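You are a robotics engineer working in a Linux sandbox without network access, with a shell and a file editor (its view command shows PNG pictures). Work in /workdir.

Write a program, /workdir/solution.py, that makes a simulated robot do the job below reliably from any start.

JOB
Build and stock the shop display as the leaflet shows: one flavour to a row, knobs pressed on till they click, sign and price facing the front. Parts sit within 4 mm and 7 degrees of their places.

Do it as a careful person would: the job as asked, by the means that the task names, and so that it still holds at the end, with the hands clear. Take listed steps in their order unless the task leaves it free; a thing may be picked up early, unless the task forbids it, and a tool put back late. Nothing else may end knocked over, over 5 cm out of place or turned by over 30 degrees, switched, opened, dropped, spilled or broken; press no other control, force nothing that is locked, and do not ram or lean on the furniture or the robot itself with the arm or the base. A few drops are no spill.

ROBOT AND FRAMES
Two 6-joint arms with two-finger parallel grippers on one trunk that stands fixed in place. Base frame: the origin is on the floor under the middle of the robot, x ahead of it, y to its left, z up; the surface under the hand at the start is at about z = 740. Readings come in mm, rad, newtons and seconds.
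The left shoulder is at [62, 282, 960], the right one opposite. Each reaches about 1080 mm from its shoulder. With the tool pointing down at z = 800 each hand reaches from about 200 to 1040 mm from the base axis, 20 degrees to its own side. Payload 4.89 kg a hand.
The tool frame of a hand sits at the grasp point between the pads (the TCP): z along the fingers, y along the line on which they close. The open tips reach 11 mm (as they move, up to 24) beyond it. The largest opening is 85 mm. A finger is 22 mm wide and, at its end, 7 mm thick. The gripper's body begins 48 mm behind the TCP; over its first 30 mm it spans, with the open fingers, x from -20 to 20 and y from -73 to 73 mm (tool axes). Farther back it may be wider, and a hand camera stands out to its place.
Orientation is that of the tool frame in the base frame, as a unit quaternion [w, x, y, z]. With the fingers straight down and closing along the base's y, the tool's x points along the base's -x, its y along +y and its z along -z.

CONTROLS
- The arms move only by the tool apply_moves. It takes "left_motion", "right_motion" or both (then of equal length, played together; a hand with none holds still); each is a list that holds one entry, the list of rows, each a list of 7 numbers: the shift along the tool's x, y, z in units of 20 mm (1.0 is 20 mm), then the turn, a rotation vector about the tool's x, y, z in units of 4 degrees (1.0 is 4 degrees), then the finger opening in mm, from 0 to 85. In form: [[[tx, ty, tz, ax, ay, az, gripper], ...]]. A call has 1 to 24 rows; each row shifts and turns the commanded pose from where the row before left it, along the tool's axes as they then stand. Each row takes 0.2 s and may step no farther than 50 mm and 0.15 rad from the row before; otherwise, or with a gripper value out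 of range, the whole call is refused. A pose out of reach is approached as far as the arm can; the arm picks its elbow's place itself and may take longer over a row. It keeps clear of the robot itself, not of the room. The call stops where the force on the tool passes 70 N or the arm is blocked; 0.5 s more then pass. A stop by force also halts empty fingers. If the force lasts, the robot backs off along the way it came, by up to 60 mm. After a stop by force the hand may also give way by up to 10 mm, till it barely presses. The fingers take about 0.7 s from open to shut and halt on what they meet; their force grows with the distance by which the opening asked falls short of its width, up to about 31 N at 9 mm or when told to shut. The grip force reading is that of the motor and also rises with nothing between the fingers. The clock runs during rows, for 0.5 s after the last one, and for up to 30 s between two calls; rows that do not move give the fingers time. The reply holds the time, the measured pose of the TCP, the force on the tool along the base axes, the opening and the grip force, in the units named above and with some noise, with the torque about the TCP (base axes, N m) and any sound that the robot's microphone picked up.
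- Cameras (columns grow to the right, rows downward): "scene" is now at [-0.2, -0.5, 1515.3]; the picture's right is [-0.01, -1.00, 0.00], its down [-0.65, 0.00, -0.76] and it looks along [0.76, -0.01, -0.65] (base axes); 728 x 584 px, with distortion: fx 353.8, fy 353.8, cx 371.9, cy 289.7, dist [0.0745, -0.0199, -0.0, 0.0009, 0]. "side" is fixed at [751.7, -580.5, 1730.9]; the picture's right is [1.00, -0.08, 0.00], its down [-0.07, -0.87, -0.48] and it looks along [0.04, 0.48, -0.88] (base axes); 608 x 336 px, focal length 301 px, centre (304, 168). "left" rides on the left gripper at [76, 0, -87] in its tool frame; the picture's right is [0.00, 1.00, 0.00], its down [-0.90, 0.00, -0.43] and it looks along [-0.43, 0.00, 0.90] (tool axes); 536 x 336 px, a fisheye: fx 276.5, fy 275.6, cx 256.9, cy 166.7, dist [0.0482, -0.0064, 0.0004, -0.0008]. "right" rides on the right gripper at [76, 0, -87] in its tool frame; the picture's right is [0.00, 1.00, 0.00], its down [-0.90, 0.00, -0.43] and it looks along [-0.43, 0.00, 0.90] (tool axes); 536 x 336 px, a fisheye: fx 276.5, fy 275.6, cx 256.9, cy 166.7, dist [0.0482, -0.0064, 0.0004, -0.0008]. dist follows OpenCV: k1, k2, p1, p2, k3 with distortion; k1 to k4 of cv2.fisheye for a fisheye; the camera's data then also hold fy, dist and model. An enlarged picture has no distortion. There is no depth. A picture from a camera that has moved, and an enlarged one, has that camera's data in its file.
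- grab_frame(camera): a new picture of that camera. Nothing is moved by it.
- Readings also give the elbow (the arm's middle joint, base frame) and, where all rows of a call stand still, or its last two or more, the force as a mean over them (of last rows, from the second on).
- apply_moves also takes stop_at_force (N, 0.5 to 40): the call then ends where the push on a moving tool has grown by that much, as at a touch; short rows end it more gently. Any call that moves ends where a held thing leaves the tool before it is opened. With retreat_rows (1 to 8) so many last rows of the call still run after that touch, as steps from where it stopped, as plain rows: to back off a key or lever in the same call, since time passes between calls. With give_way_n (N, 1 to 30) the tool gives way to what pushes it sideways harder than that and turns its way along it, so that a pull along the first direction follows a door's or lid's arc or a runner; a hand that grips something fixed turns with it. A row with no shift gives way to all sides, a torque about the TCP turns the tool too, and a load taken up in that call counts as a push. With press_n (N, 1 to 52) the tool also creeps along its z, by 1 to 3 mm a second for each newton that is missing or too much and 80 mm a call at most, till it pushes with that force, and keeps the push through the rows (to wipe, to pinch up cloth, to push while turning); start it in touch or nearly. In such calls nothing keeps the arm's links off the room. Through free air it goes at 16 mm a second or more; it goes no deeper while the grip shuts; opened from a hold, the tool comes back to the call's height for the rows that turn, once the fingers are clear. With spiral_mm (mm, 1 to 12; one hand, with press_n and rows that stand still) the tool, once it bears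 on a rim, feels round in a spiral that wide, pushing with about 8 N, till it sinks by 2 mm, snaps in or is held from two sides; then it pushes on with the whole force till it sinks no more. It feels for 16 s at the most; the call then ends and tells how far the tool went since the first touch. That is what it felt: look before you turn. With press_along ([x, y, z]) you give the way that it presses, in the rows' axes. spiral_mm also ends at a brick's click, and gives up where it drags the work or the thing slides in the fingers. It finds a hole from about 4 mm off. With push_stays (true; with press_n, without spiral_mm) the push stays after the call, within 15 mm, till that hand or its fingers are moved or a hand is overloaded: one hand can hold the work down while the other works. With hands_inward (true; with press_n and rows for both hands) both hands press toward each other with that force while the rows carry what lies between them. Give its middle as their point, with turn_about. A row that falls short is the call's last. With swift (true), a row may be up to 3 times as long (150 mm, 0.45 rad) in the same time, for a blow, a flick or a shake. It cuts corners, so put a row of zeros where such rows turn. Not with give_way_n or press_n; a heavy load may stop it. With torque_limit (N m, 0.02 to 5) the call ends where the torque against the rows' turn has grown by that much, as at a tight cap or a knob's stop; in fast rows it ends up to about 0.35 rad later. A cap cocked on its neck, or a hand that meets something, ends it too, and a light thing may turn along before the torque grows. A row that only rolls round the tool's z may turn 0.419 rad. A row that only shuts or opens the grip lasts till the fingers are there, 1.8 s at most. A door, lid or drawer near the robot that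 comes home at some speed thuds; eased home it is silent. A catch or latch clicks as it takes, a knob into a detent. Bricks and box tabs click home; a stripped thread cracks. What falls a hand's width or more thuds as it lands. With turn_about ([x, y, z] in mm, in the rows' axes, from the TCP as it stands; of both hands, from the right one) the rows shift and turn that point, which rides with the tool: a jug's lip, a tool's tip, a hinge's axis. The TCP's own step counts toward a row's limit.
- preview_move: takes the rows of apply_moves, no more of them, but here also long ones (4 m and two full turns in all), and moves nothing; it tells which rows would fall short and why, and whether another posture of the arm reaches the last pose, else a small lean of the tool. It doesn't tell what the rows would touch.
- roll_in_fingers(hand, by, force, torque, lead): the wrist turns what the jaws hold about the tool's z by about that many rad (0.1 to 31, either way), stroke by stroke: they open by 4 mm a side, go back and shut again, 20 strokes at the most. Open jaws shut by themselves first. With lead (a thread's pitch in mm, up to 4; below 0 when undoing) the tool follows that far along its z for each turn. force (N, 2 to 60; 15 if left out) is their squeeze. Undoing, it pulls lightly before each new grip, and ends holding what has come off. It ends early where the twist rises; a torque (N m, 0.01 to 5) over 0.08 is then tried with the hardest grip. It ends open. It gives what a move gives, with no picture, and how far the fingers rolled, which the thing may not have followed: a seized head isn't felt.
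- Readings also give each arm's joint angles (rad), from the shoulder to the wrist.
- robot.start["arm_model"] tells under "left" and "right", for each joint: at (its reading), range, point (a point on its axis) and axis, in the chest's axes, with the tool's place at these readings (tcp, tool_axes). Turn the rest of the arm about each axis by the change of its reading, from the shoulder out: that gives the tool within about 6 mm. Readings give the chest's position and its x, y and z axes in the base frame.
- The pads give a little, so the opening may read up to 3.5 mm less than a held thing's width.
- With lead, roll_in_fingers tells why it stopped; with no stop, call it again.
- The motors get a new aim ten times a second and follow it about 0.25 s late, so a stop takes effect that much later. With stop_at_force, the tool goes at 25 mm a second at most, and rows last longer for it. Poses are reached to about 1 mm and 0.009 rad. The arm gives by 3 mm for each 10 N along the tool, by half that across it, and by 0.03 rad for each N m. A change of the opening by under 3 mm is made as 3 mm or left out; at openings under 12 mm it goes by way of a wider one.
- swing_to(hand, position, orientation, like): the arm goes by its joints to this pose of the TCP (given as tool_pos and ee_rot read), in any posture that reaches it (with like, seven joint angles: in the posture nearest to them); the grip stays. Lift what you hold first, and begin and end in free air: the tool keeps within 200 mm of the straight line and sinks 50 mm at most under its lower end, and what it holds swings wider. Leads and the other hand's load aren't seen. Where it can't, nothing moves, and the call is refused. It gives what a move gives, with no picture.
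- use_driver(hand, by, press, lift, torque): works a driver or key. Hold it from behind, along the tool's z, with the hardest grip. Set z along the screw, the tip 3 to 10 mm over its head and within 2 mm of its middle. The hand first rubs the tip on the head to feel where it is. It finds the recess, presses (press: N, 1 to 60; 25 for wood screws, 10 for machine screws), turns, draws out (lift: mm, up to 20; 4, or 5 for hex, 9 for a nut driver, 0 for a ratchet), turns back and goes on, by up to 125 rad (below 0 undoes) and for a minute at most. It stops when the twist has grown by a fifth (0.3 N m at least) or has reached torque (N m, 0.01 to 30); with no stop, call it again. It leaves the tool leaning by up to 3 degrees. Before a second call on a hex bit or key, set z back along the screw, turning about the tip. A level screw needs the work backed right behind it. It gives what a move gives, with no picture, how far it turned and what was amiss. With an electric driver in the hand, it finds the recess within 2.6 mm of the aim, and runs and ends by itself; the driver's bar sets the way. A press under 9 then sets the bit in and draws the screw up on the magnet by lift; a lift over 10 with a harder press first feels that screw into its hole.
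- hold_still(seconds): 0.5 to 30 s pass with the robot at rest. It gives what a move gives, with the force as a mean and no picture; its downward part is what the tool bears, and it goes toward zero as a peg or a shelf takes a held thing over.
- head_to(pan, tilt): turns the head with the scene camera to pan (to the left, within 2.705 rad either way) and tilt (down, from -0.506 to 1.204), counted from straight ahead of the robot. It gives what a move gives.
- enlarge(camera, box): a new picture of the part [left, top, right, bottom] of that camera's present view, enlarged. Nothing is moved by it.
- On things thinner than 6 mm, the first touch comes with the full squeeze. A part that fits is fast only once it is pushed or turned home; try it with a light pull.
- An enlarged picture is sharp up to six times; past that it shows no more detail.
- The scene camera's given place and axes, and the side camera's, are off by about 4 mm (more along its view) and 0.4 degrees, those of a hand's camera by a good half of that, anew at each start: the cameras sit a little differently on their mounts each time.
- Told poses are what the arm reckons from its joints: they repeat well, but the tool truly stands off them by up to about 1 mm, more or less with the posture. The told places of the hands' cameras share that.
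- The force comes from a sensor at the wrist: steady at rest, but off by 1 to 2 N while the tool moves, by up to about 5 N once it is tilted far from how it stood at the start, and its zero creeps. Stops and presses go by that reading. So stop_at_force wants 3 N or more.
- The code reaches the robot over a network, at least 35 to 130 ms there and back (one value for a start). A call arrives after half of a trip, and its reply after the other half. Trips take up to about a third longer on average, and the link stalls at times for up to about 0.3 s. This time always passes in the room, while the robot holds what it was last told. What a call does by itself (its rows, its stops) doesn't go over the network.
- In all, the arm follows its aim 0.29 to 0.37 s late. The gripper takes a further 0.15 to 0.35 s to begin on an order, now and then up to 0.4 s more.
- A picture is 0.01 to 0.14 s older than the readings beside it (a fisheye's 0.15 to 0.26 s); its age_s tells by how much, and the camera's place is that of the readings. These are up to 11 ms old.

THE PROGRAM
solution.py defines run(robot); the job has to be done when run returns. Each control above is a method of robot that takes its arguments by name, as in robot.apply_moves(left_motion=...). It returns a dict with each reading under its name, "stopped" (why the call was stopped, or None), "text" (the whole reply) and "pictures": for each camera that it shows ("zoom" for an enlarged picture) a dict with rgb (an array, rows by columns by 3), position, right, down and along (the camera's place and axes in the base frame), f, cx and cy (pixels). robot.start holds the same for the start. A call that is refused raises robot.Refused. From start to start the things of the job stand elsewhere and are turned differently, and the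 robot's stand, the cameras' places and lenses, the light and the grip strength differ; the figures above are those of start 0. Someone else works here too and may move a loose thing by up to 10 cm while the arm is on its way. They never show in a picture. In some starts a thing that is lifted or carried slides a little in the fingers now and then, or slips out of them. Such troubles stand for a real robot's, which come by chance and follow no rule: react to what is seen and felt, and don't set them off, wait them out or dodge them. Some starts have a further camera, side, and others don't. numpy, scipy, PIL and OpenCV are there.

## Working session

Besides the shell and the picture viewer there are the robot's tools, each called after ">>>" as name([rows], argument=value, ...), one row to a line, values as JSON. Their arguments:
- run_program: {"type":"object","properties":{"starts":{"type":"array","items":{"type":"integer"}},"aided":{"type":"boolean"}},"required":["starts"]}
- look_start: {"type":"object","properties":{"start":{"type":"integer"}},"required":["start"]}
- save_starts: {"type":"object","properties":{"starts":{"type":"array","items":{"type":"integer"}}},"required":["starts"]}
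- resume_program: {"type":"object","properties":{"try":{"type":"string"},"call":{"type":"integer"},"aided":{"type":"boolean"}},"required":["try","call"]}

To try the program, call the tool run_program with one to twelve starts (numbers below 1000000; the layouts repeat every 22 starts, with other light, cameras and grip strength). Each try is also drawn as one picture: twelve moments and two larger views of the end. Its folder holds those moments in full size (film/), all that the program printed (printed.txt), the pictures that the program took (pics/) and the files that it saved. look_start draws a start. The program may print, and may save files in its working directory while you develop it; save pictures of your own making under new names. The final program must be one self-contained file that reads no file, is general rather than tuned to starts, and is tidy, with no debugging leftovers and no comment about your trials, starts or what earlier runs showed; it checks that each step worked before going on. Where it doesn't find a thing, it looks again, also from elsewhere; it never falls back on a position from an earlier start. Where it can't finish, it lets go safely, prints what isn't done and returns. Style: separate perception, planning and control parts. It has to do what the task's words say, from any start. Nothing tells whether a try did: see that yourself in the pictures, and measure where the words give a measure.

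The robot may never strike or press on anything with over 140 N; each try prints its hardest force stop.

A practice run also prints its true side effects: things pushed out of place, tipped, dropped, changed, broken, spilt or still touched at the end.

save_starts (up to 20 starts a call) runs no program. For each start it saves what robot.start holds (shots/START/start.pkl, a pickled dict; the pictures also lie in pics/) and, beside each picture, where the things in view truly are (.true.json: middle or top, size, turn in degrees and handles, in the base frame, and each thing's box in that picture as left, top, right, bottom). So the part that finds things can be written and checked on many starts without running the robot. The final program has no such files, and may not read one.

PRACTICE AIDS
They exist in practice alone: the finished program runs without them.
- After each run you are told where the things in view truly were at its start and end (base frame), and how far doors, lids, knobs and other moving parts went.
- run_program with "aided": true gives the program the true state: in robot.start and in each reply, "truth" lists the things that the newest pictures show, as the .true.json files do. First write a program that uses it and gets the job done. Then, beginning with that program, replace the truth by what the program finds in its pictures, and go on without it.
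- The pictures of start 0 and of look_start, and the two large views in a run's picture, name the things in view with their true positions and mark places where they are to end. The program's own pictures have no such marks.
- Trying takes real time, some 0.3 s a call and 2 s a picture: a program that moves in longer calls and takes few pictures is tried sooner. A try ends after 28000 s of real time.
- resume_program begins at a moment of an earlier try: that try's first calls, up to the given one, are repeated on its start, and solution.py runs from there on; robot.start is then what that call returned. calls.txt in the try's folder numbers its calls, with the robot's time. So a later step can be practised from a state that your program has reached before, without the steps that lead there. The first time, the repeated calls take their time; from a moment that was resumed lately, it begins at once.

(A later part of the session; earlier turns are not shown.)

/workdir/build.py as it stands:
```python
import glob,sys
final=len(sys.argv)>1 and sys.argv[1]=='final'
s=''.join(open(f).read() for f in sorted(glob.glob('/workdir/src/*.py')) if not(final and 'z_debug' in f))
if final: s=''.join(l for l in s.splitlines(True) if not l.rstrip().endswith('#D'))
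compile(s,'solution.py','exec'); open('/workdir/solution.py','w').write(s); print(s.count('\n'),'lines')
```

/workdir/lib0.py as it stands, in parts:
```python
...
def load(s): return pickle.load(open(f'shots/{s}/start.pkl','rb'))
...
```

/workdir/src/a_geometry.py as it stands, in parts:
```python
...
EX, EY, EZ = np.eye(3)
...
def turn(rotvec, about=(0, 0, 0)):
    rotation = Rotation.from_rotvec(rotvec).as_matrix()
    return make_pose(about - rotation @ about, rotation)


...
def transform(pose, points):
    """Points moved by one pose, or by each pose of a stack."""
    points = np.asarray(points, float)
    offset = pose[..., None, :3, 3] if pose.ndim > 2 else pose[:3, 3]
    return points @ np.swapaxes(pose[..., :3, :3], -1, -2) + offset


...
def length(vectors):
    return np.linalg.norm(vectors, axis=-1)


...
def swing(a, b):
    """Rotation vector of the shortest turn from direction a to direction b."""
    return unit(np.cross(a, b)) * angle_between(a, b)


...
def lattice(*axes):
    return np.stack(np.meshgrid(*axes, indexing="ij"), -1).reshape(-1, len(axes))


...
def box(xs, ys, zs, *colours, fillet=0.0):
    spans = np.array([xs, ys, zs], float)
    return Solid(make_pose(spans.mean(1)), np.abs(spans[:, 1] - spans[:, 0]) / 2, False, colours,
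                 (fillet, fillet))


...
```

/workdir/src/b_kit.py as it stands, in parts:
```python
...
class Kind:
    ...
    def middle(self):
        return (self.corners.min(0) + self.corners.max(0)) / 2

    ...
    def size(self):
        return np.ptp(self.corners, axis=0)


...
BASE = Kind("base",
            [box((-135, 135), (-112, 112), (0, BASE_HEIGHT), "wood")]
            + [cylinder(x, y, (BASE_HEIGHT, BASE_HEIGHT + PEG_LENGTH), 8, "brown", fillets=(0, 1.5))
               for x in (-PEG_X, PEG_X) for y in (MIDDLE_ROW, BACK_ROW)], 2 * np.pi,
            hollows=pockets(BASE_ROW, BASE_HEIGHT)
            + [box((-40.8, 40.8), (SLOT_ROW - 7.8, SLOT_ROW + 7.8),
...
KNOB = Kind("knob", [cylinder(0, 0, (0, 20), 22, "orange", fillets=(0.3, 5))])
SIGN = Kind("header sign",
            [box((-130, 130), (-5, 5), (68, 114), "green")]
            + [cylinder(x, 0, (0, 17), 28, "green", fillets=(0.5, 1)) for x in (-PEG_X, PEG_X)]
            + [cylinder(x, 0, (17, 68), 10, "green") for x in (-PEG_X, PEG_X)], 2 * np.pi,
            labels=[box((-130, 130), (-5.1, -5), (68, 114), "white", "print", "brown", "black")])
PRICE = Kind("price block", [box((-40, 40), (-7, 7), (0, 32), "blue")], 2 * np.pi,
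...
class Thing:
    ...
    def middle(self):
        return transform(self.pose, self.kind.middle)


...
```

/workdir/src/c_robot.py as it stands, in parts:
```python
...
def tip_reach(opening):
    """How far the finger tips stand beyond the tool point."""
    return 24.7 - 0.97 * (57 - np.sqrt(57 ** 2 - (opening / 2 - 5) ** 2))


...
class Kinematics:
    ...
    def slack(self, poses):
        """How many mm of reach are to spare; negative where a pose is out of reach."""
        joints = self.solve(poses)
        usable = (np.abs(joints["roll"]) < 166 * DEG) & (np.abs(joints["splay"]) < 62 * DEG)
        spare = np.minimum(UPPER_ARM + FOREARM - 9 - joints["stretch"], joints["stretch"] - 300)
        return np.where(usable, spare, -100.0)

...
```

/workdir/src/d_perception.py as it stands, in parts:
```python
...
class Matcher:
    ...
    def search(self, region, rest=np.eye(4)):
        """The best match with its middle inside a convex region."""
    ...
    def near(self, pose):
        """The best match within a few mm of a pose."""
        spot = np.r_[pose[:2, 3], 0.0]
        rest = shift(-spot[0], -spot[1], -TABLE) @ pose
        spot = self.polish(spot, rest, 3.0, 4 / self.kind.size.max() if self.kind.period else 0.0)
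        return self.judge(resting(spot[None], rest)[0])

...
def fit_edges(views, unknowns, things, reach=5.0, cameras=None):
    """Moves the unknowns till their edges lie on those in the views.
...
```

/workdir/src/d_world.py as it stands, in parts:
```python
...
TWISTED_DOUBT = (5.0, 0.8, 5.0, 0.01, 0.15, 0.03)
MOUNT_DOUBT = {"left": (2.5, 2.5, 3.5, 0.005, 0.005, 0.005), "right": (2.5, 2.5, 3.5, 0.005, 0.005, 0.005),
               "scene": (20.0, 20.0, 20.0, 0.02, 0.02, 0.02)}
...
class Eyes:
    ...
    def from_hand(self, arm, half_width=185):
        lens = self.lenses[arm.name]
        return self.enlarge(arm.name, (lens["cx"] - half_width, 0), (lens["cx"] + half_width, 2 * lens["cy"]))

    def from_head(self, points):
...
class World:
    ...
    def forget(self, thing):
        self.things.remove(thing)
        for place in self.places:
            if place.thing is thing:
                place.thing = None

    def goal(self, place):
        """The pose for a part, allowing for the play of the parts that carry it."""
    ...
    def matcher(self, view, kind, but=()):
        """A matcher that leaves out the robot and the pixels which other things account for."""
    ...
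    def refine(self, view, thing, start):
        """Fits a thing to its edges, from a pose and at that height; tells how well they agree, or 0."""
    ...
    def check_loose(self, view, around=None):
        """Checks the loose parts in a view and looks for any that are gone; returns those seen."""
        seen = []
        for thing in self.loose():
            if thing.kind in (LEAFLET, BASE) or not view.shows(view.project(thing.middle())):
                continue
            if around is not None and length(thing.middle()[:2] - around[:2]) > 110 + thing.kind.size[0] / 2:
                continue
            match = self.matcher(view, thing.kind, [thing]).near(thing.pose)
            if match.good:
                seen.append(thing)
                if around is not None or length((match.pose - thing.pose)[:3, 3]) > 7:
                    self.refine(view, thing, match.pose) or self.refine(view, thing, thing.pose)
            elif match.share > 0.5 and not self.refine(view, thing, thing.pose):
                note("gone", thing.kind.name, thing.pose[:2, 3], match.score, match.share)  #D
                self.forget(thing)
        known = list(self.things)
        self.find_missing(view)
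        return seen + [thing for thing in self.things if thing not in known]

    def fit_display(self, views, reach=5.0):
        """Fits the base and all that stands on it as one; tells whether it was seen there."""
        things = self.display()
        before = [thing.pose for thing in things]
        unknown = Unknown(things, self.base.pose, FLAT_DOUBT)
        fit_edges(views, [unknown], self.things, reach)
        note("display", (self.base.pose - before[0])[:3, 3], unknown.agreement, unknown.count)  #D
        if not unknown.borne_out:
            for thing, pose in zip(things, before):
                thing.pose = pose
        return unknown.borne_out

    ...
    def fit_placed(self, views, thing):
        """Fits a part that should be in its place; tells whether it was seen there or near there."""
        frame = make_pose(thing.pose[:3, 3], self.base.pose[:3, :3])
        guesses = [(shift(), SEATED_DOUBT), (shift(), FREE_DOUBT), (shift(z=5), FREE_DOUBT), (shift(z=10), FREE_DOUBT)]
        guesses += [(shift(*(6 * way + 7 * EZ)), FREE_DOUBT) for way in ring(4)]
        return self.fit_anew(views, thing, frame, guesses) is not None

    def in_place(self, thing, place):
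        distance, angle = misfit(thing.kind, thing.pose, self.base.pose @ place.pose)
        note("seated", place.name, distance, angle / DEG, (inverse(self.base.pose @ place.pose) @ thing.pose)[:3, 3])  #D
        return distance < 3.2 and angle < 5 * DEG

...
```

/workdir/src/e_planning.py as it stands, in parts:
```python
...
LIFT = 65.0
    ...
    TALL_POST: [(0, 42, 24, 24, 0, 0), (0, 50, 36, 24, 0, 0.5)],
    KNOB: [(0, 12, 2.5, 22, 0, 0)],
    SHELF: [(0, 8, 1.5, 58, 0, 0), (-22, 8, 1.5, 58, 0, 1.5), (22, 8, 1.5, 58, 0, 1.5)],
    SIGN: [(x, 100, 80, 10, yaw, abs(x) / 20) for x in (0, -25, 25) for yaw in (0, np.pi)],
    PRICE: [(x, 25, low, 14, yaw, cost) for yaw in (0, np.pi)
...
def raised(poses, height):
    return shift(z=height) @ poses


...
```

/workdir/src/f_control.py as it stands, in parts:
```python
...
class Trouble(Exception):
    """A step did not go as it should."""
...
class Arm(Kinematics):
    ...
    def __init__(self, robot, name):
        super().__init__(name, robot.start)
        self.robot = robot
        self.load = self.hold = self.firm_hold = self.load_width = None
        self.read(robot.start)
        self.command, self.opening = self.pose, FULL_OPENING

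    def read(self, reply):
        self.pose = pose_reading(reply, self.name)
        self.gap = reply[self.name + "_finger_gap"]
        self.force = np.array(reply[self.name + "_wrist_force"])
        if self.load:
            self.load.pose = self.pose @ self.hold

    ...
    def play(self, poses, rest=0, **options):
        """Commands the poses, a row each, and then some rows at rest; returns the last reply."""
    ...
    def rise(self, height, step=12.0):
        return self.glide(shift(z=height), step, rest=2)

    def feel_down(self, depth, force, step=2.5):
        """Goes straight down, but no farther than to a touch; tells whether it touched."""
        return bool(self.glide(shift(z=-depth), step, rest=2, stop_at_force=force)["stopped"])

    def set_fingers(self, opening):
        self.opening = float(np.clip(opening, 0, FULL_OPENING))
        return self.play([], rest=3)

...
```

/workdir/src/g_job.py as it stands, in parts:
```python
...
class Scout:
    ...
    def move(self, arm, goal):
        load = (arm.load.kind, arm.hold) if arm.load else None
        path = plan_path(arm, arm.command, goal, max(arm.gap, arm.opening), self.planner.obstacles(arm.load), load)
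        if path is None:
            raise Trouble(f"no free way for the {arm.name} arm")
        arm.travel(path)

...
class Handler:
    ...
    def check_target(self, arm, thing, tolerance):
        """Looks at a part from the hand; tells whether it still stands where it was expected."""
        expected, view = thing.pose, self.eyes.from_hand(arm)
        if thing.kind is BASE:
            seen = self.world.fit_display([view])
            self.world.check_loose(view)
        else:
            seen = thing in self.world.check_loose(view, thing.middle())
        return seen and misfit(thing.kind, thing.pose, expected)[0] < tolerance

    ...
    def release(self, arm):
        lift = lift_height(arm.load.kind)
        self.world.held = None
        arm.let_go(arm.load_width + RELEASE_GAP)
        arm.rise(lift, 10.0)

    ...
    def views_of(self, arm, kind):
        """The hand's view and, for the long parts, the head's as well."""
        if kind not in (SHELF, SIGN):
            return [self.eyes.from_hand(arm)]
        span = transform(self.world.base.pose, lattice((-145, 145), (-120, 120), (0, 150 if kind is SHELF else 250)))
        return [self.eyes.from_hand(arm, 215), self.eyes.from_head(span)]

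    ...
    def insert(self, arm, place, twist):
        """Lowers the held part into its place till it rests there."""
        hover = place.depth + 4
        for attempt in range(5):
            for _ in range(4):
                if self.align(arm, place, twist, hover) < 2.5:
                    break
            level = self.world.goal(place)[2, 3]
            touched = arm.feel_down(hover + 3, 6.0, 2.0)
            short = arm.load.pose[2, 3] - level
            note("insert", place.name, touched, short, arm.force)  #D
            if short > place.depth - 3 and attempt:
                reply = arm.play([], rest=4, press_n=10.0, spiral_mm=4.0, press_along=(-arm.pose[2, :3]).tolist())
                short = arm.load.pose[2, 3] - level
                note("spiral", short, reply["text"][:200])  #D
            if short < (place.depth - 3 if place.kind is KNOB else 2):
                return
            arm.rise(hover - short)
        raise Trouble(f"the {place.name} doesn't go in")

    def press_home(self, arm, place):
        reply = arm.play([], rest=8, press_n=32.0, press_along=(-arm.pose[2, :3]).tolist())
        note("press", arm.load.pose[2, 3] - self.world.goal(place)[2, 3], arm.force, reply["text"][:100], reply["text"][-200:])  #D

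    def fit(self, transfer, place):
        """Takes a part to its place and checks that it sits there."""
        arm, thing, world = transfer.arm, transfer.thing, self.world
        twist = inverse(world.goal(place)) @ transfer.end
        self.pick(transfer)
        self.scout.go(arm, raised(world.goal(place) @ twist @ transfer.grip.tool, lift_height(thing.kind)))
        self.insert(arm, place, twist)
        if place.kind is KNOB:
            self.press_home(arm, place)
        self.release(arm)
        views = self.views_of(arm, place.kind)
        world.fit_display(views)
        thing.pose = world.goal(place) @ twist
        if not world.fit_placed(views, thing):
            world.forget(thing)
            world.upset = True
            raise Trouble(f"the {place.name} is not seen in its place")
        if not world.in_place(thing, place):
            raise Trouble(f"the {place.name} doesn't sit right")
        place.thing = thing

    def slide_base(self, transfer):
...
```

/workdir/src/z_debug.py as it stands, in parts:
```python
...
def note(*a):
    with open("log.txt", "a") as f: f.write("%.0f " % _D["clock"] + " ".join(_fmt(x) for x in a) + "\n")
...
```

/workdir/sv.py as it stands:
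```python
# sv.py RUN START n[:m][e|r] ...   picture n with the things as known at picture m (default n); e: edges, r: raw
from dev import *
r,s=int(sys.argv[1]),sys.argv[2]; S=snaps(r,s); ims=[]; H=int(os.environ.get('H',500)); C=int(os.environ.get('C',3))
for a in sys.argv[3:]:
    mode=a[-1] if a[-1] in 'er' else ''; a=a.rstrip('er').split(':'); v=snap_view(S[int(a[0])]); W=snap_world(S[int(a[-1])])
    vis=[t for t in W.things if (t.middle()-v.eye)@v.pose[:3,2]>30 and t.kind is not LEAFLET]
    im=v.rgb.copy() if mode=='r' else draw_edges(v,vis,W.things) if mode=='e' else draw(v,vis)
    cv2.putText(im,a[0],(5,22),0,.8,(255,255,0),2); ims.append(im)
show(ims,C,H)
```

```bash
cd /workdir; cat > lg.py <<'E'
# lg.py RUN START [pattern]: compact log
import sys,re,glob
d=glob.glob('/workdir/runs/%03d_start%s'%(int(sys.argv[1]),sys.argv[2]))[0]
L=open(d+'/log.txt').read().splitlines()
if len(sys.argv)>4:
    a,b=float(sys.argv[3]),float(sys.argv[4]); L=[l for l in L if a<=float(l.split()[0])<=b and (' found ' not in l or a>60)]
else:
    pat=sys.argv[3] if len(sys.argv)>3 else 'TROUBLE|plan|insert|spiral|press|seated|REPLY|gone|base goal'
    L=[l for l in L if re.search(pat,l)]
print('\n'.join(l[:int(__import__("os").environ.get("W",150))] for l in L))
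E
W=330 python3 lg.py 14 0 'TROUBLE|insert|spiral|press|seated|REPLY|gone'
```

```text
203 insert left tall post False -0.02 [-0.8 0.4 6.0]
207 seated left tall post 0.31 0.06 [-0.3 -0.1 -0.1]
236 insert right tall post True -0.35 [-0.5 0.8 1.0]
240 seated right tall post 0.27 0.09 [-0.2 -0.2 -0.0]
273 insert left short post True -0.17 [0.4 0.1 0.3]
277 seated left short post 0.39 0.03 [-0.2 -0.3 0.0]
310 insert right short post False -0.20 [-2.0 1.3 5.8]
315 seated right short post 0.56 0.05 [-0.4 0.3 -0.1]
358 insert middle shelf True -0.16 [-0.8 0.6 0.4]
362 seated middle shelf 0.39 0.35 [-0.0 0.4 0.0]
410 insert top shelf True 0.23 [-0.5 1.0 1.3]
414 seated top shelf 0.54 0.08 [0.0 0.5 -0.0]
450 insert left knob True 8.84 [-0.1 0.7 -0.4]
458 insert left knob True 1.88 [-0.3 0.4 1.5]
460 REPLY None {'heard': 'snap'}
460 press -3.01 [-3.3 -0.9 32.2] clock: 460.1
465 seated left knob 0.54 0.04 [-0.3 0.4 0.1]
497 insert right knob True 8.85 [0.0 0.8 0.2]
506 insert right knob True 9.38 [0.2 1.1 0.8]
524 REPLY None {'the right tool went since the first touch': [0.0, 0.4, -0.3]}
524 spiral 1.28 clock: 524.0
526 REPLY None {'heard': 'snap'}
526 press -3.32 [-2.9 -3.2 32.0] clock: 526.4
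532 seated right knob 0.60 0.04 [-0.4 0.5 0.1]
570 insert right yellow tub False -0.32 [-0.3 1.4 5.4]
575 seated right yellow tub 0.45 0.04 [-0.1 0.4 -0.1]
617 insert middle yellow tub True -0.38 [-0.2 0.1 1.5]
622 seated middle yellow tub 1.36 0.04 [-0.2 1.4 -0.0]
640 gone yellow tub [936.0 335.7] -0.85 1.00
640 TROUBLE the yellow tub has moved
671 insert left yellow tub False -0.17 [-0.6 0.9 4.8]
676 seated left yellow tub 1.49 0.14 [0.1 1.5 0.0]
704 insert right red tub False -0.06 [-0.7 1.4 5.7]
709 seated right red tub 0.27 0.13 [-0.0 0.2 -0.1]
742 insert middle red tub True 0.27 [-0.3 0.7 1.0]
746 seated middle red tub 0.29 0.03 [0.2 -0.1 -0.0]
776 insert left red tub True -0.08 [-0.2 0.2 0.8]
781 seated left red tub 0.08 0.04 [-0.0 0.1 -0.0]
810 insert right brown tub True 0.31 [-0.1 0.5 0.6]
815 seated right brown tub 0.72 0.12 [0.5 0.6 0.0]
855 insert middle brown tub True 0.39 [-0.1 0.4 0.9]
860 seated middle brown tub 0.66 0.13 [-0.1 0.6 -0.0]
902 insert left brown tub True 0.57 [-0.1 0.6 0.6]
906 seated left brown tub 1.00 0.07 [-0.1 1.0 0.0]
953 insert price block True 0.05 [-0.6 0.0 0.8]
957 seated price block 0.54 0.17 [-0.4 0.3 0.3]
966 gone header sign [946.3 -370.9] 0.24 0.79
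969 TROUBLE the header sign has moved
988 gone header sign [946.2 -375.8] 0.24 0.78
990 TROUBLE the header sign has moved
1009 gone header sign [946.3 -375.5] 0.21 0.78
1012 TROUBLE the header sign has moved
1031 gone header sign [946.2 -375.2] 0.20 0.78
1034 TROUBLE the header sign has moved
1053 gone header sign [946.3 -371.9] 0.21 0.78
1055 TROUBLE the header sign has moved
1074 gone header sign [946.3 -375.8] 0.22 0.77
1077 TROUBLE the header sign has moved
1095 gone header sign [946.3 -372.2] 0.19 0.77
1098 TROUBLE the header sign has moved
1117 gone header sign [946.4 -375.6] 0.18 0.77
1120 TROUBLE the header sign has moved
```

View /workdir/runs/014_start0/film.png

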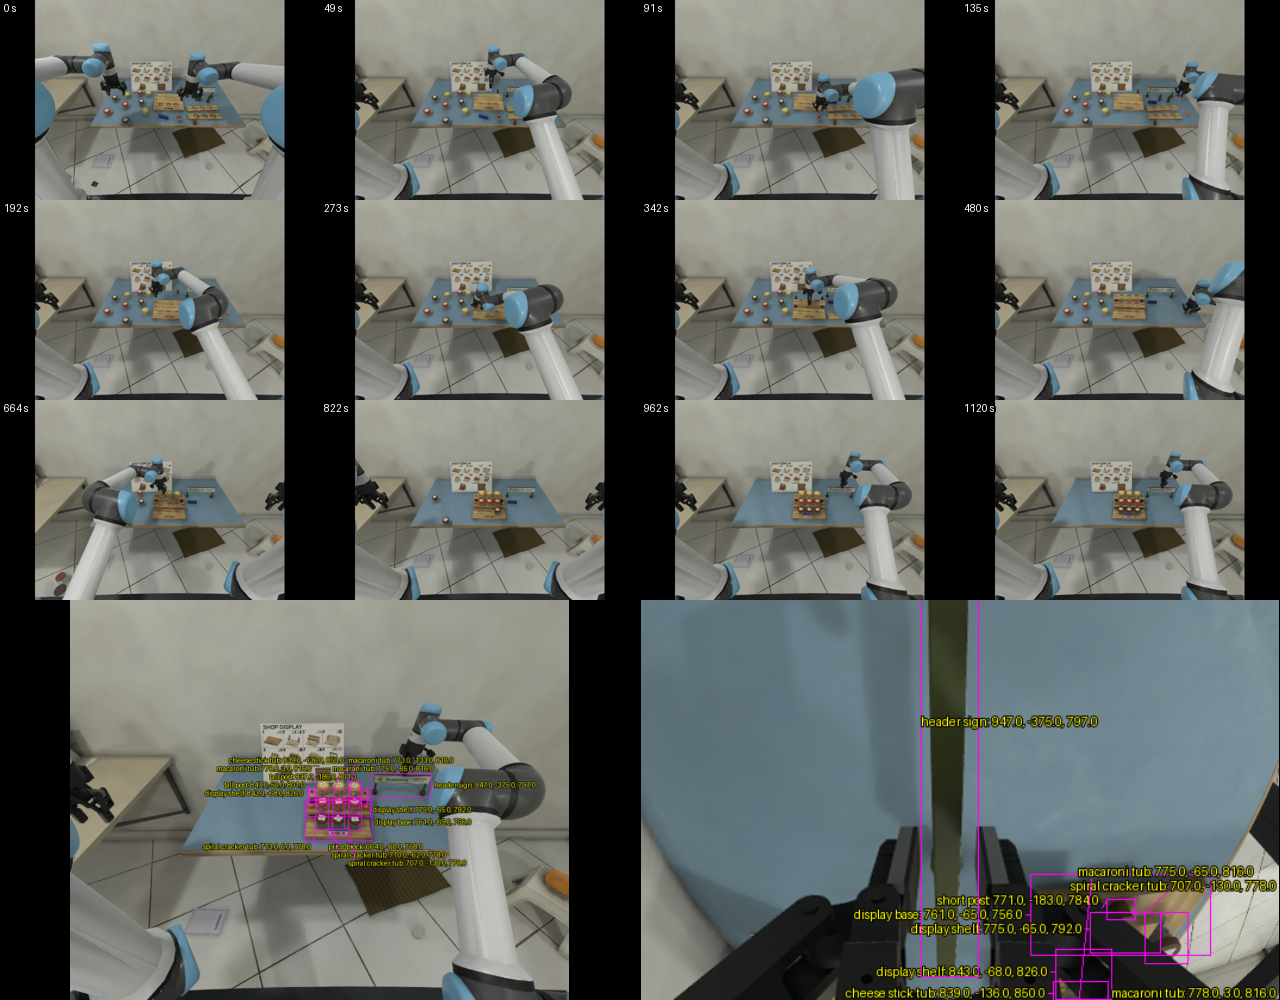

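```bash
cd /workdir; cp solution.py /workdir/keep_v1.py; python3 lg.py 14 0 955 992 | head -40; N=$(python3 lg.py 14 0 958 970 | grep " pic " | awk '{printf "%s ",$3}'); set -- $N; python3 sv.py 14 0 $1e $2e $2r
```

```text
Traceback (most recent call last):
  File "/workdir/lg.py", line 6, in <module>
    a,b=float(sys.argv[3]),float(sys.argv[4]); L=[l for l in L if a<=float(l.split()[0])<=b and (' found ' not in l or a>60)]
                                                                     ~~~~~^^^^^^^^^^^^^^
ValueError: could not convert string to float: 'left_tool_pos:'
Traceback (most recent call last):
  File "/workdir/lg.py", line 6, in <module>
    a,b=float(sys.argv[3]),float(sys.argv[4]); L=[l for l in L if a<=float(l.split()[0])<=b and (' found ' not in l or a>60)]
                                                                     ~~~~~^^^^^^^^^^^^^^
ValueError: could not convert string to float: 'left_tool_pos:'
Traceback (most recent call last):
  File "/workdir/sv.py", line 5, in <module>
    mode=a[-1] if a[-1] in 'er' else ''; a=a.rstrip('er').split(':'); v=snap_view(S[int(a[0])]); W=snap_world(S[int(a[-1])])
                                                                                    ~~~^^^^^^
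ValueError: invalid literal for int() with base 10: ''
```

View /workdir/pics/m.png

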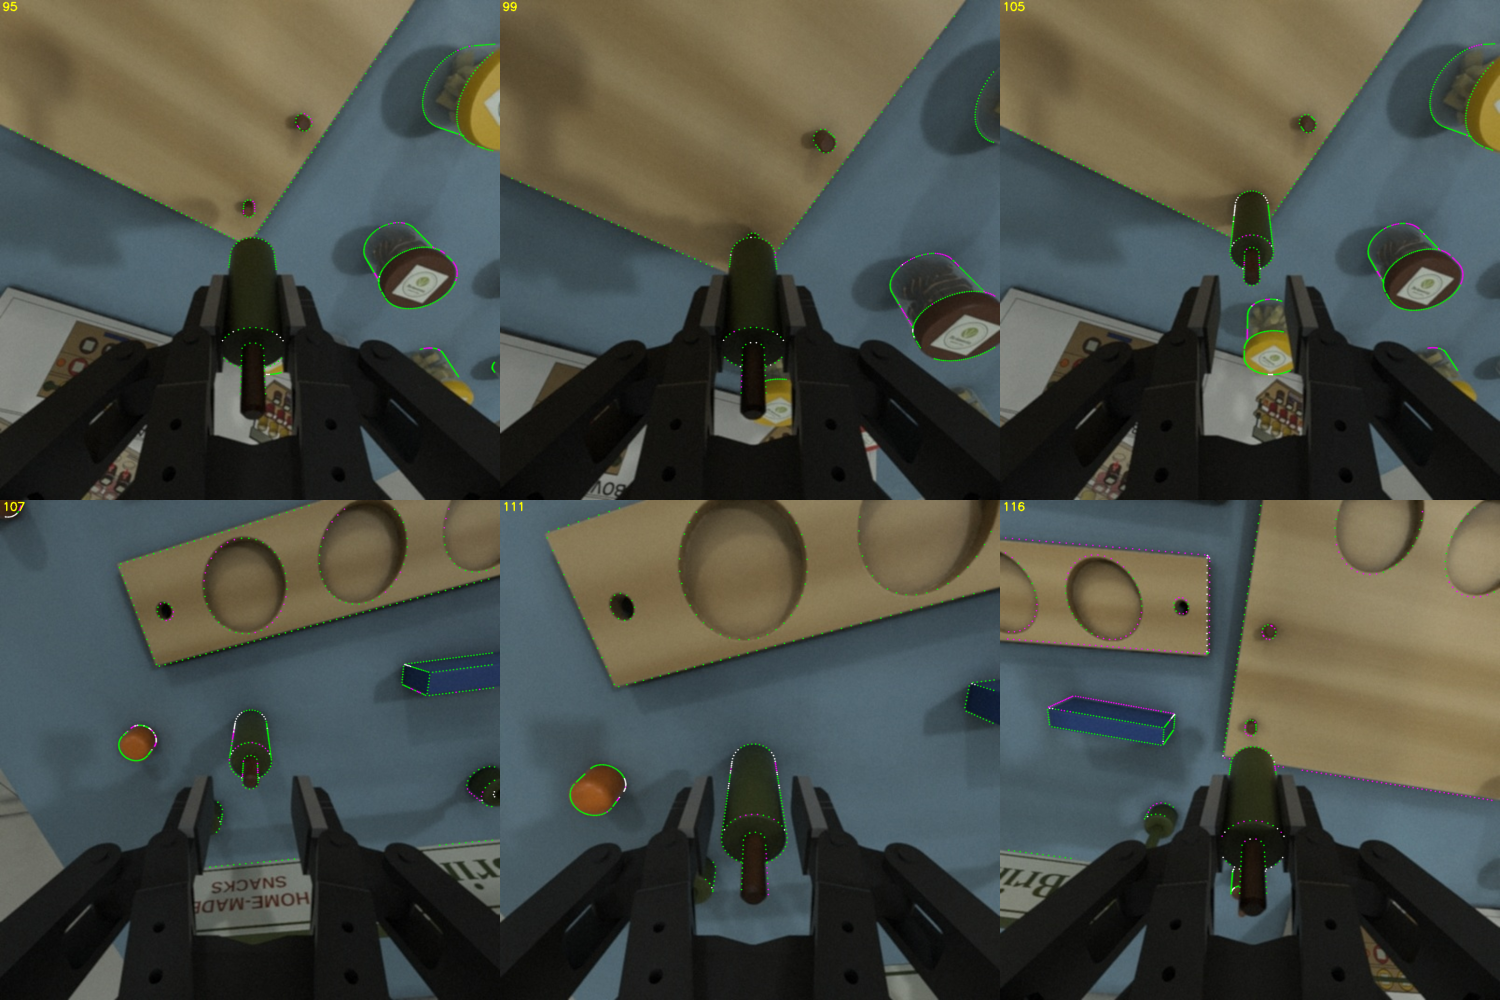

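```bash
cd /workdir; sed -i "s/^L=open(d+'\/log.txt').read().splitlines()/L=[l for l in open(d+'\/log.txt').read().splitlines() if l[:1].isdigit()]/" lg.py; sed -i 's/, reply\["text"\]\[:200\])/)/; s/, reply\["text"\]\[:100\], reply\["text"\]\[-200:\])/)/' src/g_job.py; sed -i '1a import os; os.path.exists("/workdir/pics/m.png") and os.remove("/workdir/pics/m.png")' sv.py; python3 lg.py 14 0 955 972; N=$(python3 lg.py 14 0 958 970 | grep " pic " | awk '{printf "%s ",$3}'); set -- $N; python3 sv.py 14 0 $1e $2e $2r
```

```text
957 pic 501 right
957 display [-0.1 0.1 -0.0] 0.82 813
957   fit price block 1.00 94 [-0.4 0.3 0.3 -0.0 0.0 0.2]
957 seated price block 0.54 0.17 [-0.4 0.3 0.3]
957 plan header sign True right 2.09 [87.8 -0.2 8.0]
962 pic 503 right
964 settle 0 [0.6 -0.6 0.3]
966 pic 506 right
966 gone header sign [946.3 -370.9] 0.24 0.79
966 found header sign [944.3 -449.5 740.0] 1.00 0.48 0.53 0.00
969 pic 508 right
969 found header sign [949.2 -328.8 740.0] 1.00 0.66 0.95 0.00
969 TROUBLE the header sign has moved
```

View /workdir/pics/m.png

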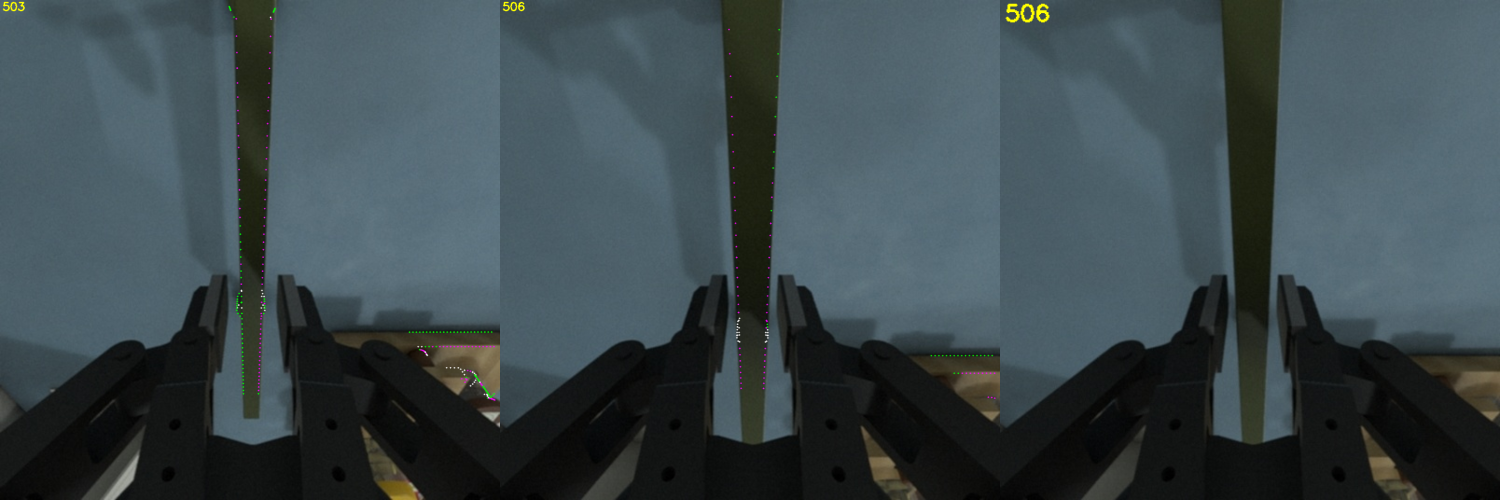

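```bash
cd /workdir; python3 - <<'E'
p='src/b_kit.py'; s=open(p).read()
s=s.replace('box((-130, 130), (-5, 5), (68, 114), "green")','box((-130, 130), (-6, 6), (68, 114), "green")').replace('(-5.1, -5), (68, 114)','(-6.1, -6), (68, 114)')
open(p,'w').write(s)
p='src/e_planning.py'; s=open(p).read()
s=s.replace('(x, 100, 80, 10, yaw','(x, 100, 80, 12, yaw').replace('KNOB: [(0, 12, 2.5, 22, 0, 0)]','KNOB: [(0, 12, 3.5, 22, 0, 0)]')
open(p,'w').write(s)

p='src/d_world.py'; s=open(p).read()
old=s[s.index('            match = self.matcher(view, thing.kind, [thing]).near'):s.index('        known = list(self.things)')]
s=s.replace(old,'''            pose, match = thing.pose, self.matcher(view, thing.kind, [thing]).near(thing.pose)
            if around is None and match.good and length((match.pose - pose)[:3, 3]) < 7:
                agreement = 1.0
            else:
                agreement = self.refine(view, thing, pose)
            if agreement < 0.7 and match.good:
                fitted, thing.pose = thing.pose, match.pose
                if self.refine(view, thing, match.pose) < agreement:
                    thing.pose = fitted
            if agreement or match.good:
                seen.append(thing)
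            elif match.share > 0.5:
                note("gone", thing.kind.name, thing.pose[:2, 3], match.score, match.share)  #D
                self.forget(thing)
''')
s=s.replace('''        fit_edges(views, [unknown], self.things, reach)
        note("display"''','''        heads = {"scene": HEAD_DOUBT} if len({view.camera == "scene" for view in views}) > 1 else {}
        fit_edges(views, [unknown], self.things, reach, heads)
        note("display"''')
s=s.replace('''MOUNT_DOUBT = {''','''HEAD_DOUBT = (2.0, 2.0, 4.0, 0.002, 0.002, 0.002)
MOUNT_DOUBT = {''')
open(p,'w').write(s)

p='src/f_control.py'; s=open(p).read()
s=s.replace('''        self.read(robot.start)
''','''        self.heard_click = False
        self.read(robot.start)
''')
s=s.replace('''        self.force = np.array(reply[self.name + "_wrist_force"])
''','''        self.force = np.array(reply[self.name + "_wrist_force"])
        self.heard_click |= any(sound in str(reply.get("heard")) for sound in ("snap", "click"))
''')
s=s.replace('''    def set_fingers(''','''    def press_down(self, force, **options):
        return self.play([], rest=8, press_n=force, press_along=(-self.pose[2, :3]).tolist(), **options)

    def set_fingers(''')
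open(p,'w').write(s)

p='src/g_job.py'; s=open(p).read()
s=s.replace('''        expected, view = thing.pose, self.eyes.from_hand(arm)
        if thing.kind is BASE:''','''        expected = thing.pose
        if thing.kind is SIGN:
            span = thing.middle() + lattice((-150, 150), (-150, 150), (-60, 60))
            self.world.check_loose(self.eyes.from_head(span), thing.middle())
            if length((thing.pose - expected)[:3, 3]) < 4:
                thing.pose = expected
        view = self.eyes.from_hand(arm)
        if thing.kind is BASE:''')
s=s.replace('''                reply = arm.play([], rest=4, press_n=10.0, spiral_mm=4.0, press_along=(-arm.pose[2, :3]).tolist())
''','''                arm.press_down(9.0, spiral_mm=4.0)
''')
old=s[s.index('    def press_home('):s.index('    def fit(self, transfer, place)')]
s=s.replace(old,'''    def push_knob(self, arm, knob):
        """Presses a knob home with the tips of the shut fingers."""
        tool = turn(swing(arm.pose[:3, 2], -EZ)) @ arm.pose
        if arm.slack(tool[None])[0] < 5:
            tool = arm.pose.copy()
        tool[:3, 3] = transform(knob.pose, EZ * (KNOB.size[2] + 12)) - tool[:3, 2] * tip_reach(0)
        arm.set_fingers(0)
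        self.scout.move(arm, raised(tool, 40))
        arm.feel_down(60, 6.0, 4.0)
        arm.press_down(45.0)
        note("push", arm.heard_click)  #D
        arm.rise(LIFT)

''')
s=s.replace('''        self.insert(arm, place, twist)
        if place.kind is KNOB:
            self.press_home(arm, place)
        self.release(arm)
''','''        arm.heard_click = False
        self.insert(arm, place, twist)
        if place.kind is KNOB:
            arm.press_down(32.0)
            note("press", arm.heard_click, arm.load.pose[2, 3] - world.goal(place)[2, 3], arm.force)  #D
        self.release(arm)
''')
s=s.replace('''        if not world.in_place(thing, place):
            raise Trouble(f"the {place.name} doesn't sit right")
        place.thing = thing
''','''        if place.kind is KNOB and not arm.heard_click and length((thing.pose - world.goal(place))[:2, 3]) < 2.5:
            self.push_knob(arm, thing)
            thing.pose = world.goal(place) @ twist
            world.fit_placed(self.views_of(arm, KNOB), thing)
        if not world.in_place(thing, place):
            raise Trouble(f"the {place.name} doesn't sit right")
        place.thing = thing
''')
open(p,'w').write(s)
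E
python3 build.py
```

```text
2207 lines
```

>>> run_program(starts=[0,1,2,3])

```text
start 0: the program ran to its end; ended at 644 s after 366 calls; force stops 0; side effects: none; picture: runs/015_start0/film.png
truly, at the start (base frame, mm): display base middle [860.0, -65.0, 756.0], turned -93.0 degrees; short post middle [609.0, -262.0, 764.0], turned -99.0 degrees; short post middle [1018.0, -171.0, 764.0], turned -148.0 degrees; display shelf middle [680.0, -355.0, 746.0], turned -89.0 degrees; tall post middle [869.0, -440.0, 781.0], turned 147.0 degrees; tall post middle [891.0, -366.0, 781.0], turned -108.0 degrees; display shelf middle [776.0, -361.0, 746.0], turned -86.0 degrees; header sign middle [947.0, -375.0, 797.0], turned -92.0 degrees; price block middle [669.0, -16.0, 756.0], turned 70.0 degrees; spiral cracker tub middle [888.0, 437.0, 766.0], turned 31.0 degrees; spiral cracker tub middle [613.0, 275.0, 766.0], turned 61.0 degrees; spiral cracker tub middle [831.0, 184.0, 766.0], turned 97.0 degrees; macaroni tub middle [792.0, 319.0, 766.0], turned -37.0 degrees; macaroni tub middle [713.0, 450.0, 766.0], turned 62.0 degrees; macaroni tub middle [970.0, 218.0, 766.0], turned -119.0 degrees; cheese stick tub middle [959.0, 129.0, 766.0], turned 70.0 degrees
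truly, at the end (base frame, mm): display base middle [761.0, -67.0, 756.0], turned -93.0 degrees; short post middle [609.0, -262.0, 764.0], turned -99.0 degrees; short post middle [1018.0, -171.0, 764.0], turned -148.0 degrees; display shelf middle [680.0, -355.0, 746.0], turned -89.0 degrees; tall post middle [869.0, -440.0, 781.0], turned 147.0 degrees; tall post middle [848.0, 48.0, 801.0], turned -59.0 degrees; display shelf middle [776.0, -361.0, 746.0], turned -86.0 degrees; header sign middle [947.0, -375.0, 797.0], turned -92.0 degrees; price block middle [852.0, -288.0, 756.0], turned 87.0 degrees; spiral cracker tub middle [888.0, 437.0, 766.0], turned 31.0 degrees; spiral cracker tub middle [613.0, 275.0, 766.0], turned 61.0 degrees; spiral cracker tub middle [831.0, 184.0, 766.0], turned 97.0 degrees; macaroni tub middle [792.0, 319.0, 766.0], turned -37.0 degrees; macaroni tub middle [713.0, 450.0, 766.0], turned 62.0 degrees; macaroni tub middle [970.0, 218.0, 766.0], turned -119.0 degrees; cheese stick tub middle [959.0, 129.0, 766.0], turned 70.0 degrees
Not done: the left tall post doesn't sit right

start 1: the program ran to its end; ended at 14708 s after 8526 calls; force stops 0; side effects: show macaroni2 is still touched; picture: runs/015_start1/film.png
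truly, at the start (base frame, mm): display base middle [825.0, -140.0, 756.0], turned -91.0 degrees; short post middle [1036.0, -349.0, 764.0], turned 151.0 degrees; short post middle [766.0, -686.0, 764.0], turned 56.0 degrees; display shelf middle [660.0, -562.0, 746.0], turned -87.0 degrees; tall post middle [840.0, -367.0, 781.0], turned 38.0 degrees; tall post middle [834.0, -427.0, 781.0], turned -142.0 degrees; display shelf middle [760.0, -461.0, 746.0], turned -87.0 degrees; header sign middle [956.0, -445.0, 797.0], turned -79.0 degrees; price block middle [628.0, 192.0, 756.0], turned 91.0 degrees; spiral cracker tub middle [956.0, 346.0, 766.0], turned 104.0 degrees; spiral cracker tub middle [714.0, 245.0, 766.0], turned -111.0 degrees; spiral cracker tub middle [900.0, 210.0, 766.0], turned 159.0 degrees; macaroni tub middle [995.0, -3.0, 766.0], turned 92.0 degrees; macaroni tub middle [737.0, 63.0, 766.0], turned -27.0 degrees; macaroni tub middle [657.0, -104.0, 766.0], turned -53.0 degrees; cheese stick tub middle [994.0, 257.0, 766.0], turned 72.0 degrees
truly, at the end (base frame, mm): display base middle [767.0, -113.0, 756.0], turned -91.0 degrees; short post middle [784.0, 5.0, 784.0], turned -160.0 degrees; short post middle [780.0, -231.0, 784.0], turned 85.0 degrees; display shelf middle [848.0, -114.0, 826.0], turned 89.0 degrees; tall post middle [849.0, 4.0, 801.0], turned 96.0 degrees; tall post middle [846.0, -231.0, 801.0], turned -133.0 degrees; display shelf middle [782.0, -113.0, 792.0], turned 89.0 degrees; header sign middle [1007.0, -435.0, 751.0], turned -79.0 degrees; price block middle [628.0, 192.0, 756.0], turned 91.0 degrees; spiral cracker tub middle [956.0, 346.0, 766.0], turned 104.0 degrees; spiral cracker tub middle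 [714.0, 245.0, 766.0], turned -111.0 degrees; spiral cracker tub middle [900.0, 210.0, 766.0], turned 159.0 degrees; macaroni tub middle [995.0, -3.0, 766.0], turned 92.0 degrees; macaroni tub middle [737.0, 63.0, 766.0], turned -27.0 degrees; macaroni tub middle [841.0, -499.0, 766.0], turned -11.0 degrees; cheese stick tub middle [994.0, 257.0, 766.0], turned 72.0 degrees
Not done: the red tub slipped in the fingers

start 2: the program ran to its end; ended at 1340 s after 758 calls; force stops 0; side effects: none; picture: runs/015_start2/film.png
truly, at the start (base frame, mm): display base middle [840.0, -150.0, 756.0], turned -90.0 degrees; short post middle [832.0, -339.0, 764.0], turned -147.0 degrees; short post middle [1085.0, -369.0, 764.0], turned -118.0 degrees; display shelf middle [679.0, -480.0, 746.0], turned -91.0 degrees; tall post middle [882.0, -396.0, 781.0], turned -79.0 degrees; tall post middle [600.0, -411.0, 781.0], turned 80.0 degrees; display shelf middle [817.0, -586.0, 746.0], turned -113.0 degrees; header sign middle [950.0, -461.0, 797.0], turned -84.0 degrees; price block middle [678.0, -134.0, 756.0], turned -85.0 degrees; spiral cracker tub middle [933.0, 58.0, 766.0], turned -47.0 degrees; spiral cracker tub middle [940.0, 150.0, 766.0], turned -56.0 degrees; spiral cracker tub middle [668.0, -34.0, 766.0], turned 158.0 degrees; macaroni tub middle [794.0, 239.0, 766.0], turned 89.0 degrees; macaroni tub middle [701.0, 357.0, 766.0], turned 77.0 degrees; macaroni tub middle [901.0, 284.0, 766.0], turned 45.0 degrees; cheese stick tub middle [672.0, 78.0, 766.0], turned 164.0 degrees
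truly, at the end (base frame, mm): display base middle [730.0, -134.0, 756.0], turned -90.0 degrees; short post middle [745.0, -16.0, 784.0], turned -104.0 degrees; short post middle [745.0, -252.0, 784.0], turned 130.0 degrees; display shelf middle [745.0, -135.0, 792.0], turned 90.0 degrees; tall post middle [811.0, -17.0, 801.0], turned -50.0 degrees; tall post middle [811.0, -253.0, 801.0], turned 95.0 degrees; display shelf middle [812.0, -135.0, 826.0], turned -90.0 degrees; header sign middle [811.0, -135.0, 889.0], turned -90.0 degrees; price block middle [632.0, -135.0, 768.0], turned -90.0 degrees; spiral cracker tub middle [678.0, -134.0, 778.0], turned -72.0 degrees; spiral cracker tub middle [679.0, -66.0, 778.0], turned -15.0 degrees; spiral cracker tub middle [678.0, -203.0, 778.0], turned 146.0 degrees; macaroni tub middle [744.0, -203.0, 816.0], turned 70.0 degrees; macaroni tub middle [744.0, -67.0, 816.0], turned 27.0 degrees; macaroni tub middle [744.0, -135.0, 816.0], turned 6.0 degrees; cheese stick tub middle [812.0, -134.0, 850.0], turned -174.0 degrees

start 3: the program ran to its end; ended at 310 s after 148 calls; force stops 0; side effects: none; picture: runs/015_start3/film.png
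truly, at the start (base frame, mm): display base middle [865.0, -125.0, 756.0], turned 1.0 degrees; short post middle [913.0, -344.0, 764.0], turned -27.0 degrees; short post middle [815.0, -667.0, 764.0], turned -49.0 degrees; display shelf middle [670.0, -530.0, 746.0], turned -97.0 degrees; tall post middle [852.0, -392.0, 781.0], turned 100.0 degrees; tall post middle [914.0, -535.0, 781.0], turned 58.0 degrees; display shelf middle [775.0, -455.0, 746.0], turned -91.0 degrees; header sign middle [985.0, -492.0, 797.0], turned -95.0 degrees; price block middle [663.0, -81.0, 756.0], turned -160.0 degrees; spiral cracker tub middle [735.0, 155.0, 766.0], turned 15.0 degrees; spiral cracker tub middle [920.0, 171.0, 766.0], turned -92.0 degrees; spiral cracker tub middle [746.0, 266.0, 766.0], turned 102.0 degrees; macaroni tub middle [975.0, 353.0, 766.0], turned -16.0 degrees; macaroni tub middle [1020.0, 230.0, 766.0], turned 24.0 degrees; macaroni tub middle [755.0, 52.0, 766.0], turned -39.0 degrees; cheese stick tub middle [930.0, 59.0, 766.0], turned -59.0 degrees
truly, at the end (base frame, mm): display base middle [865.0, -125.0, 756.0], turned 1.0 degrees; short post middle [913.0, -344.0, 764.0], turned -27.0 degrees; short post middle [815.0, -667.0, 764.0], turned -49.0 degrees; display shelf middle [670.0, -530.0, 746.0], turned -97.0 degrees; tall post middle [852.0, -392.0, 781.0], turned 100.0 degrees; tall post middle [914.0, -535.0, 781.0], turned 58.0 degrees; display shelf middle [775.0, -455.0, 746.0], turned -91.0 degrees; header sign middle [985.0, -492.0, 797.0], turned -95.0 degrees; price block middle [895.0, -460.0, 756.0], turned -179.0 degrees; spiral cracker tub middle [735.0, 155.0, 766.0], turned 15.0 degrees; spiral cracker tub middle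 [920.0, 171.0, 766.0], turned -92.0 degrees; spiral cracker tub middle [746.0, 266.0, 766.0], turned 102.0 degrees; macaroni tub middle [975.0, 353.0, 766.0], turned -16.0 degrees; macaroni tub middle [1020.0, 230.0, 766.0], turned 24.0 degrees; macaroni tub middle [823.0, 114.0, 766.0], turned -27.0 degrees; cheese stick tub middle [930.0, 59.0, 766.0], turned -59.0 degrees
Not done: the knob has moved
```

```bash
cd /workdir; for s in 0 1 2 3; do echo == $s; python3 lg.py 15 $s 'TROUBLE|spiral|push|press|gone|REPLY stop|insert.*True [2-9]|insert.*True [1-9][0-9]\.'; done
```

```text
== 0
212 TROUBLE the left tall post doesn't sit right
254 TROUBLE the left tall post doesn't sit right
292 insert left tall post True 7.80 [1.4 0.4 1.5]
301 insert left tall post True 7.41 [1.6 0.6 0.6]
308 insert left tall post True 7.15 [1.0 0.1 1.4]
314 insert left tall post True 7.39 [0.9 0.4 1.2]
318 insert left tall post True 7.33 [1.4 0.8 1.1]
319 TROUBLE the left tall post doesn't go in
377 TROUBLE the left tall post doesn't sit right
419 insert left tall post True 6.93 [1.2 0.5 1.2]
425 insert left tall post True 7.72 [0.0 0.5 1.1]
431 insert left tall post True 6.47 [1.1 0.6 1.0]
440 insert left tall post True 6.79 [0.5 1.0 1.5]
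446 insert left tall post True 6.81 [1.1 0.4 0.9]
448 TROUBLE the left tall post doesn't go in
504 TROUBLE the left tall post doesn't sit right
551 insert left tall post True 7.76 [1.3 0.4 0.7]
560 insert left tall post True 8.84 [0.0 0.7 1.3]
568 insert left tall post True 6.83 [1.3 0.9 0.1]
573 insert left tall post True 6.31 [0.5 0.2 -0.6]
580 insert left tall post True 7.02 [0.5 0.7 -0.2]
581 TROUBLE the left tall post doesn't go in
644 TROUBLE the left tall post doesn't sit right
== 1
156 REPLY stopped in row 8 (right hand): the held thing left the tool; the commanded pose is now the measured one {}
156 TROUBLE the tall post slipped in the fingers
164 gone knob [909.6 -401.9] -0.21 1.00
435 press True -3.99 [-3.7 -0.7 32.5]
446 gone header sign [957.0 -444.7] 0.01 0.67
446 TROUBLE the header sign is not where it was
2205 REPLY stopped in row 7 (right hand): the held thing left the tool; the commanded pose is now the measured one {}
2205 TROUBLE the red tub slipped in the fingers
2207 TROUBLE the red tub slipped in the fingers
3821 REPLY stopped in row 8 (right hand): the held thing left the tool; the commanded pose is now the measured one {}
3821 TROUBLE the red tub slipped in the fingers
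3823 TROUBLE the red tub slipped in the fingers
6142 TROUBLE the red tub slipped in the fingers
6144 TROUBLE the red tub slipped in the fingers
14708 TROUBLE the red tub slipped in the fingers
== 2
251 TROUBLE the right tall post doesn't sit right
287 TROUBLE the right tall post doesn't sit right
325 insert right tall post True 8.98 [0.5 0.6 -0.1]
333 insert right tall post True 8.62 [-0.1 0.1 -0.6]
344 TROUBLE the right tall post doesn't sit right
387 TROUBLE the right tall post doesn't sit right
425 insert right tall post True 8.73 [0.1 0.4 0.5]
428 insert right tall post True 8.59 [0.3 0.7 0.3]
437 insert right tall post True 8.00 [0.4 1.0 0.3]
443 insert right tall post True 8.47 [2.0 0.5 0.2]
446 insert right tall post True 8.67 [0.7 0.3 0.4]
448 TROUBLE the right tall post doesn't go in
719 insert left knob True 9.26 [-0.7 0.9 0.3]
726 insert left knob True 9.88 [-0.2 0.6 -0.2]
744 spiral 0.39
746 press True -3.90 [-2.9 -2.5 31.3]
788 press True -4.30 [-6.2 -1.2 32.4]
1181 insert price block True 4.13 [-0.5 0.8 -0.2]
1188 insert price block True 3.73 [-0.7 1.2 0.7]
1196 insert price block True 3.65 [-0.9 0.8 0.5]
1204 insert price block True 3.48 [-0.4 0.9 0.9]
1214 insert price block True 3.58 [0.5 1.1 0.7]
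1215 TROUBLE the price block doesn't go in
== 3
174 gone knob [642.0 -132.1] 0.22 1.00
177 TROUBLE the knob has moved
183 gone knob [642.0 -132.0] 0.18 1.00
186 TROUBLE the knob has moved
204 gone knob [642.2 -132.1] 0.19 1.00
207 TROUBLE the knob has moved
224 gone knob [641.9 -132.0] 0.19 1.00
227 TROUBLE the knob has moved
245 gone knob [642.2 -132.1] 0.18 1.00
247 TROUBLE the knob has moved
265 gone knob [642.0 -132.0] 0.19 1.00
268 TROUBLE the knob has moved
286 gone knob [642.1 -132.0] 0.18 1.00
289 TROUBLE the knob has moved
308 gone knob [642.1 -132.1] 0.19 1.00
310 TROUBLE the knob has moved
```

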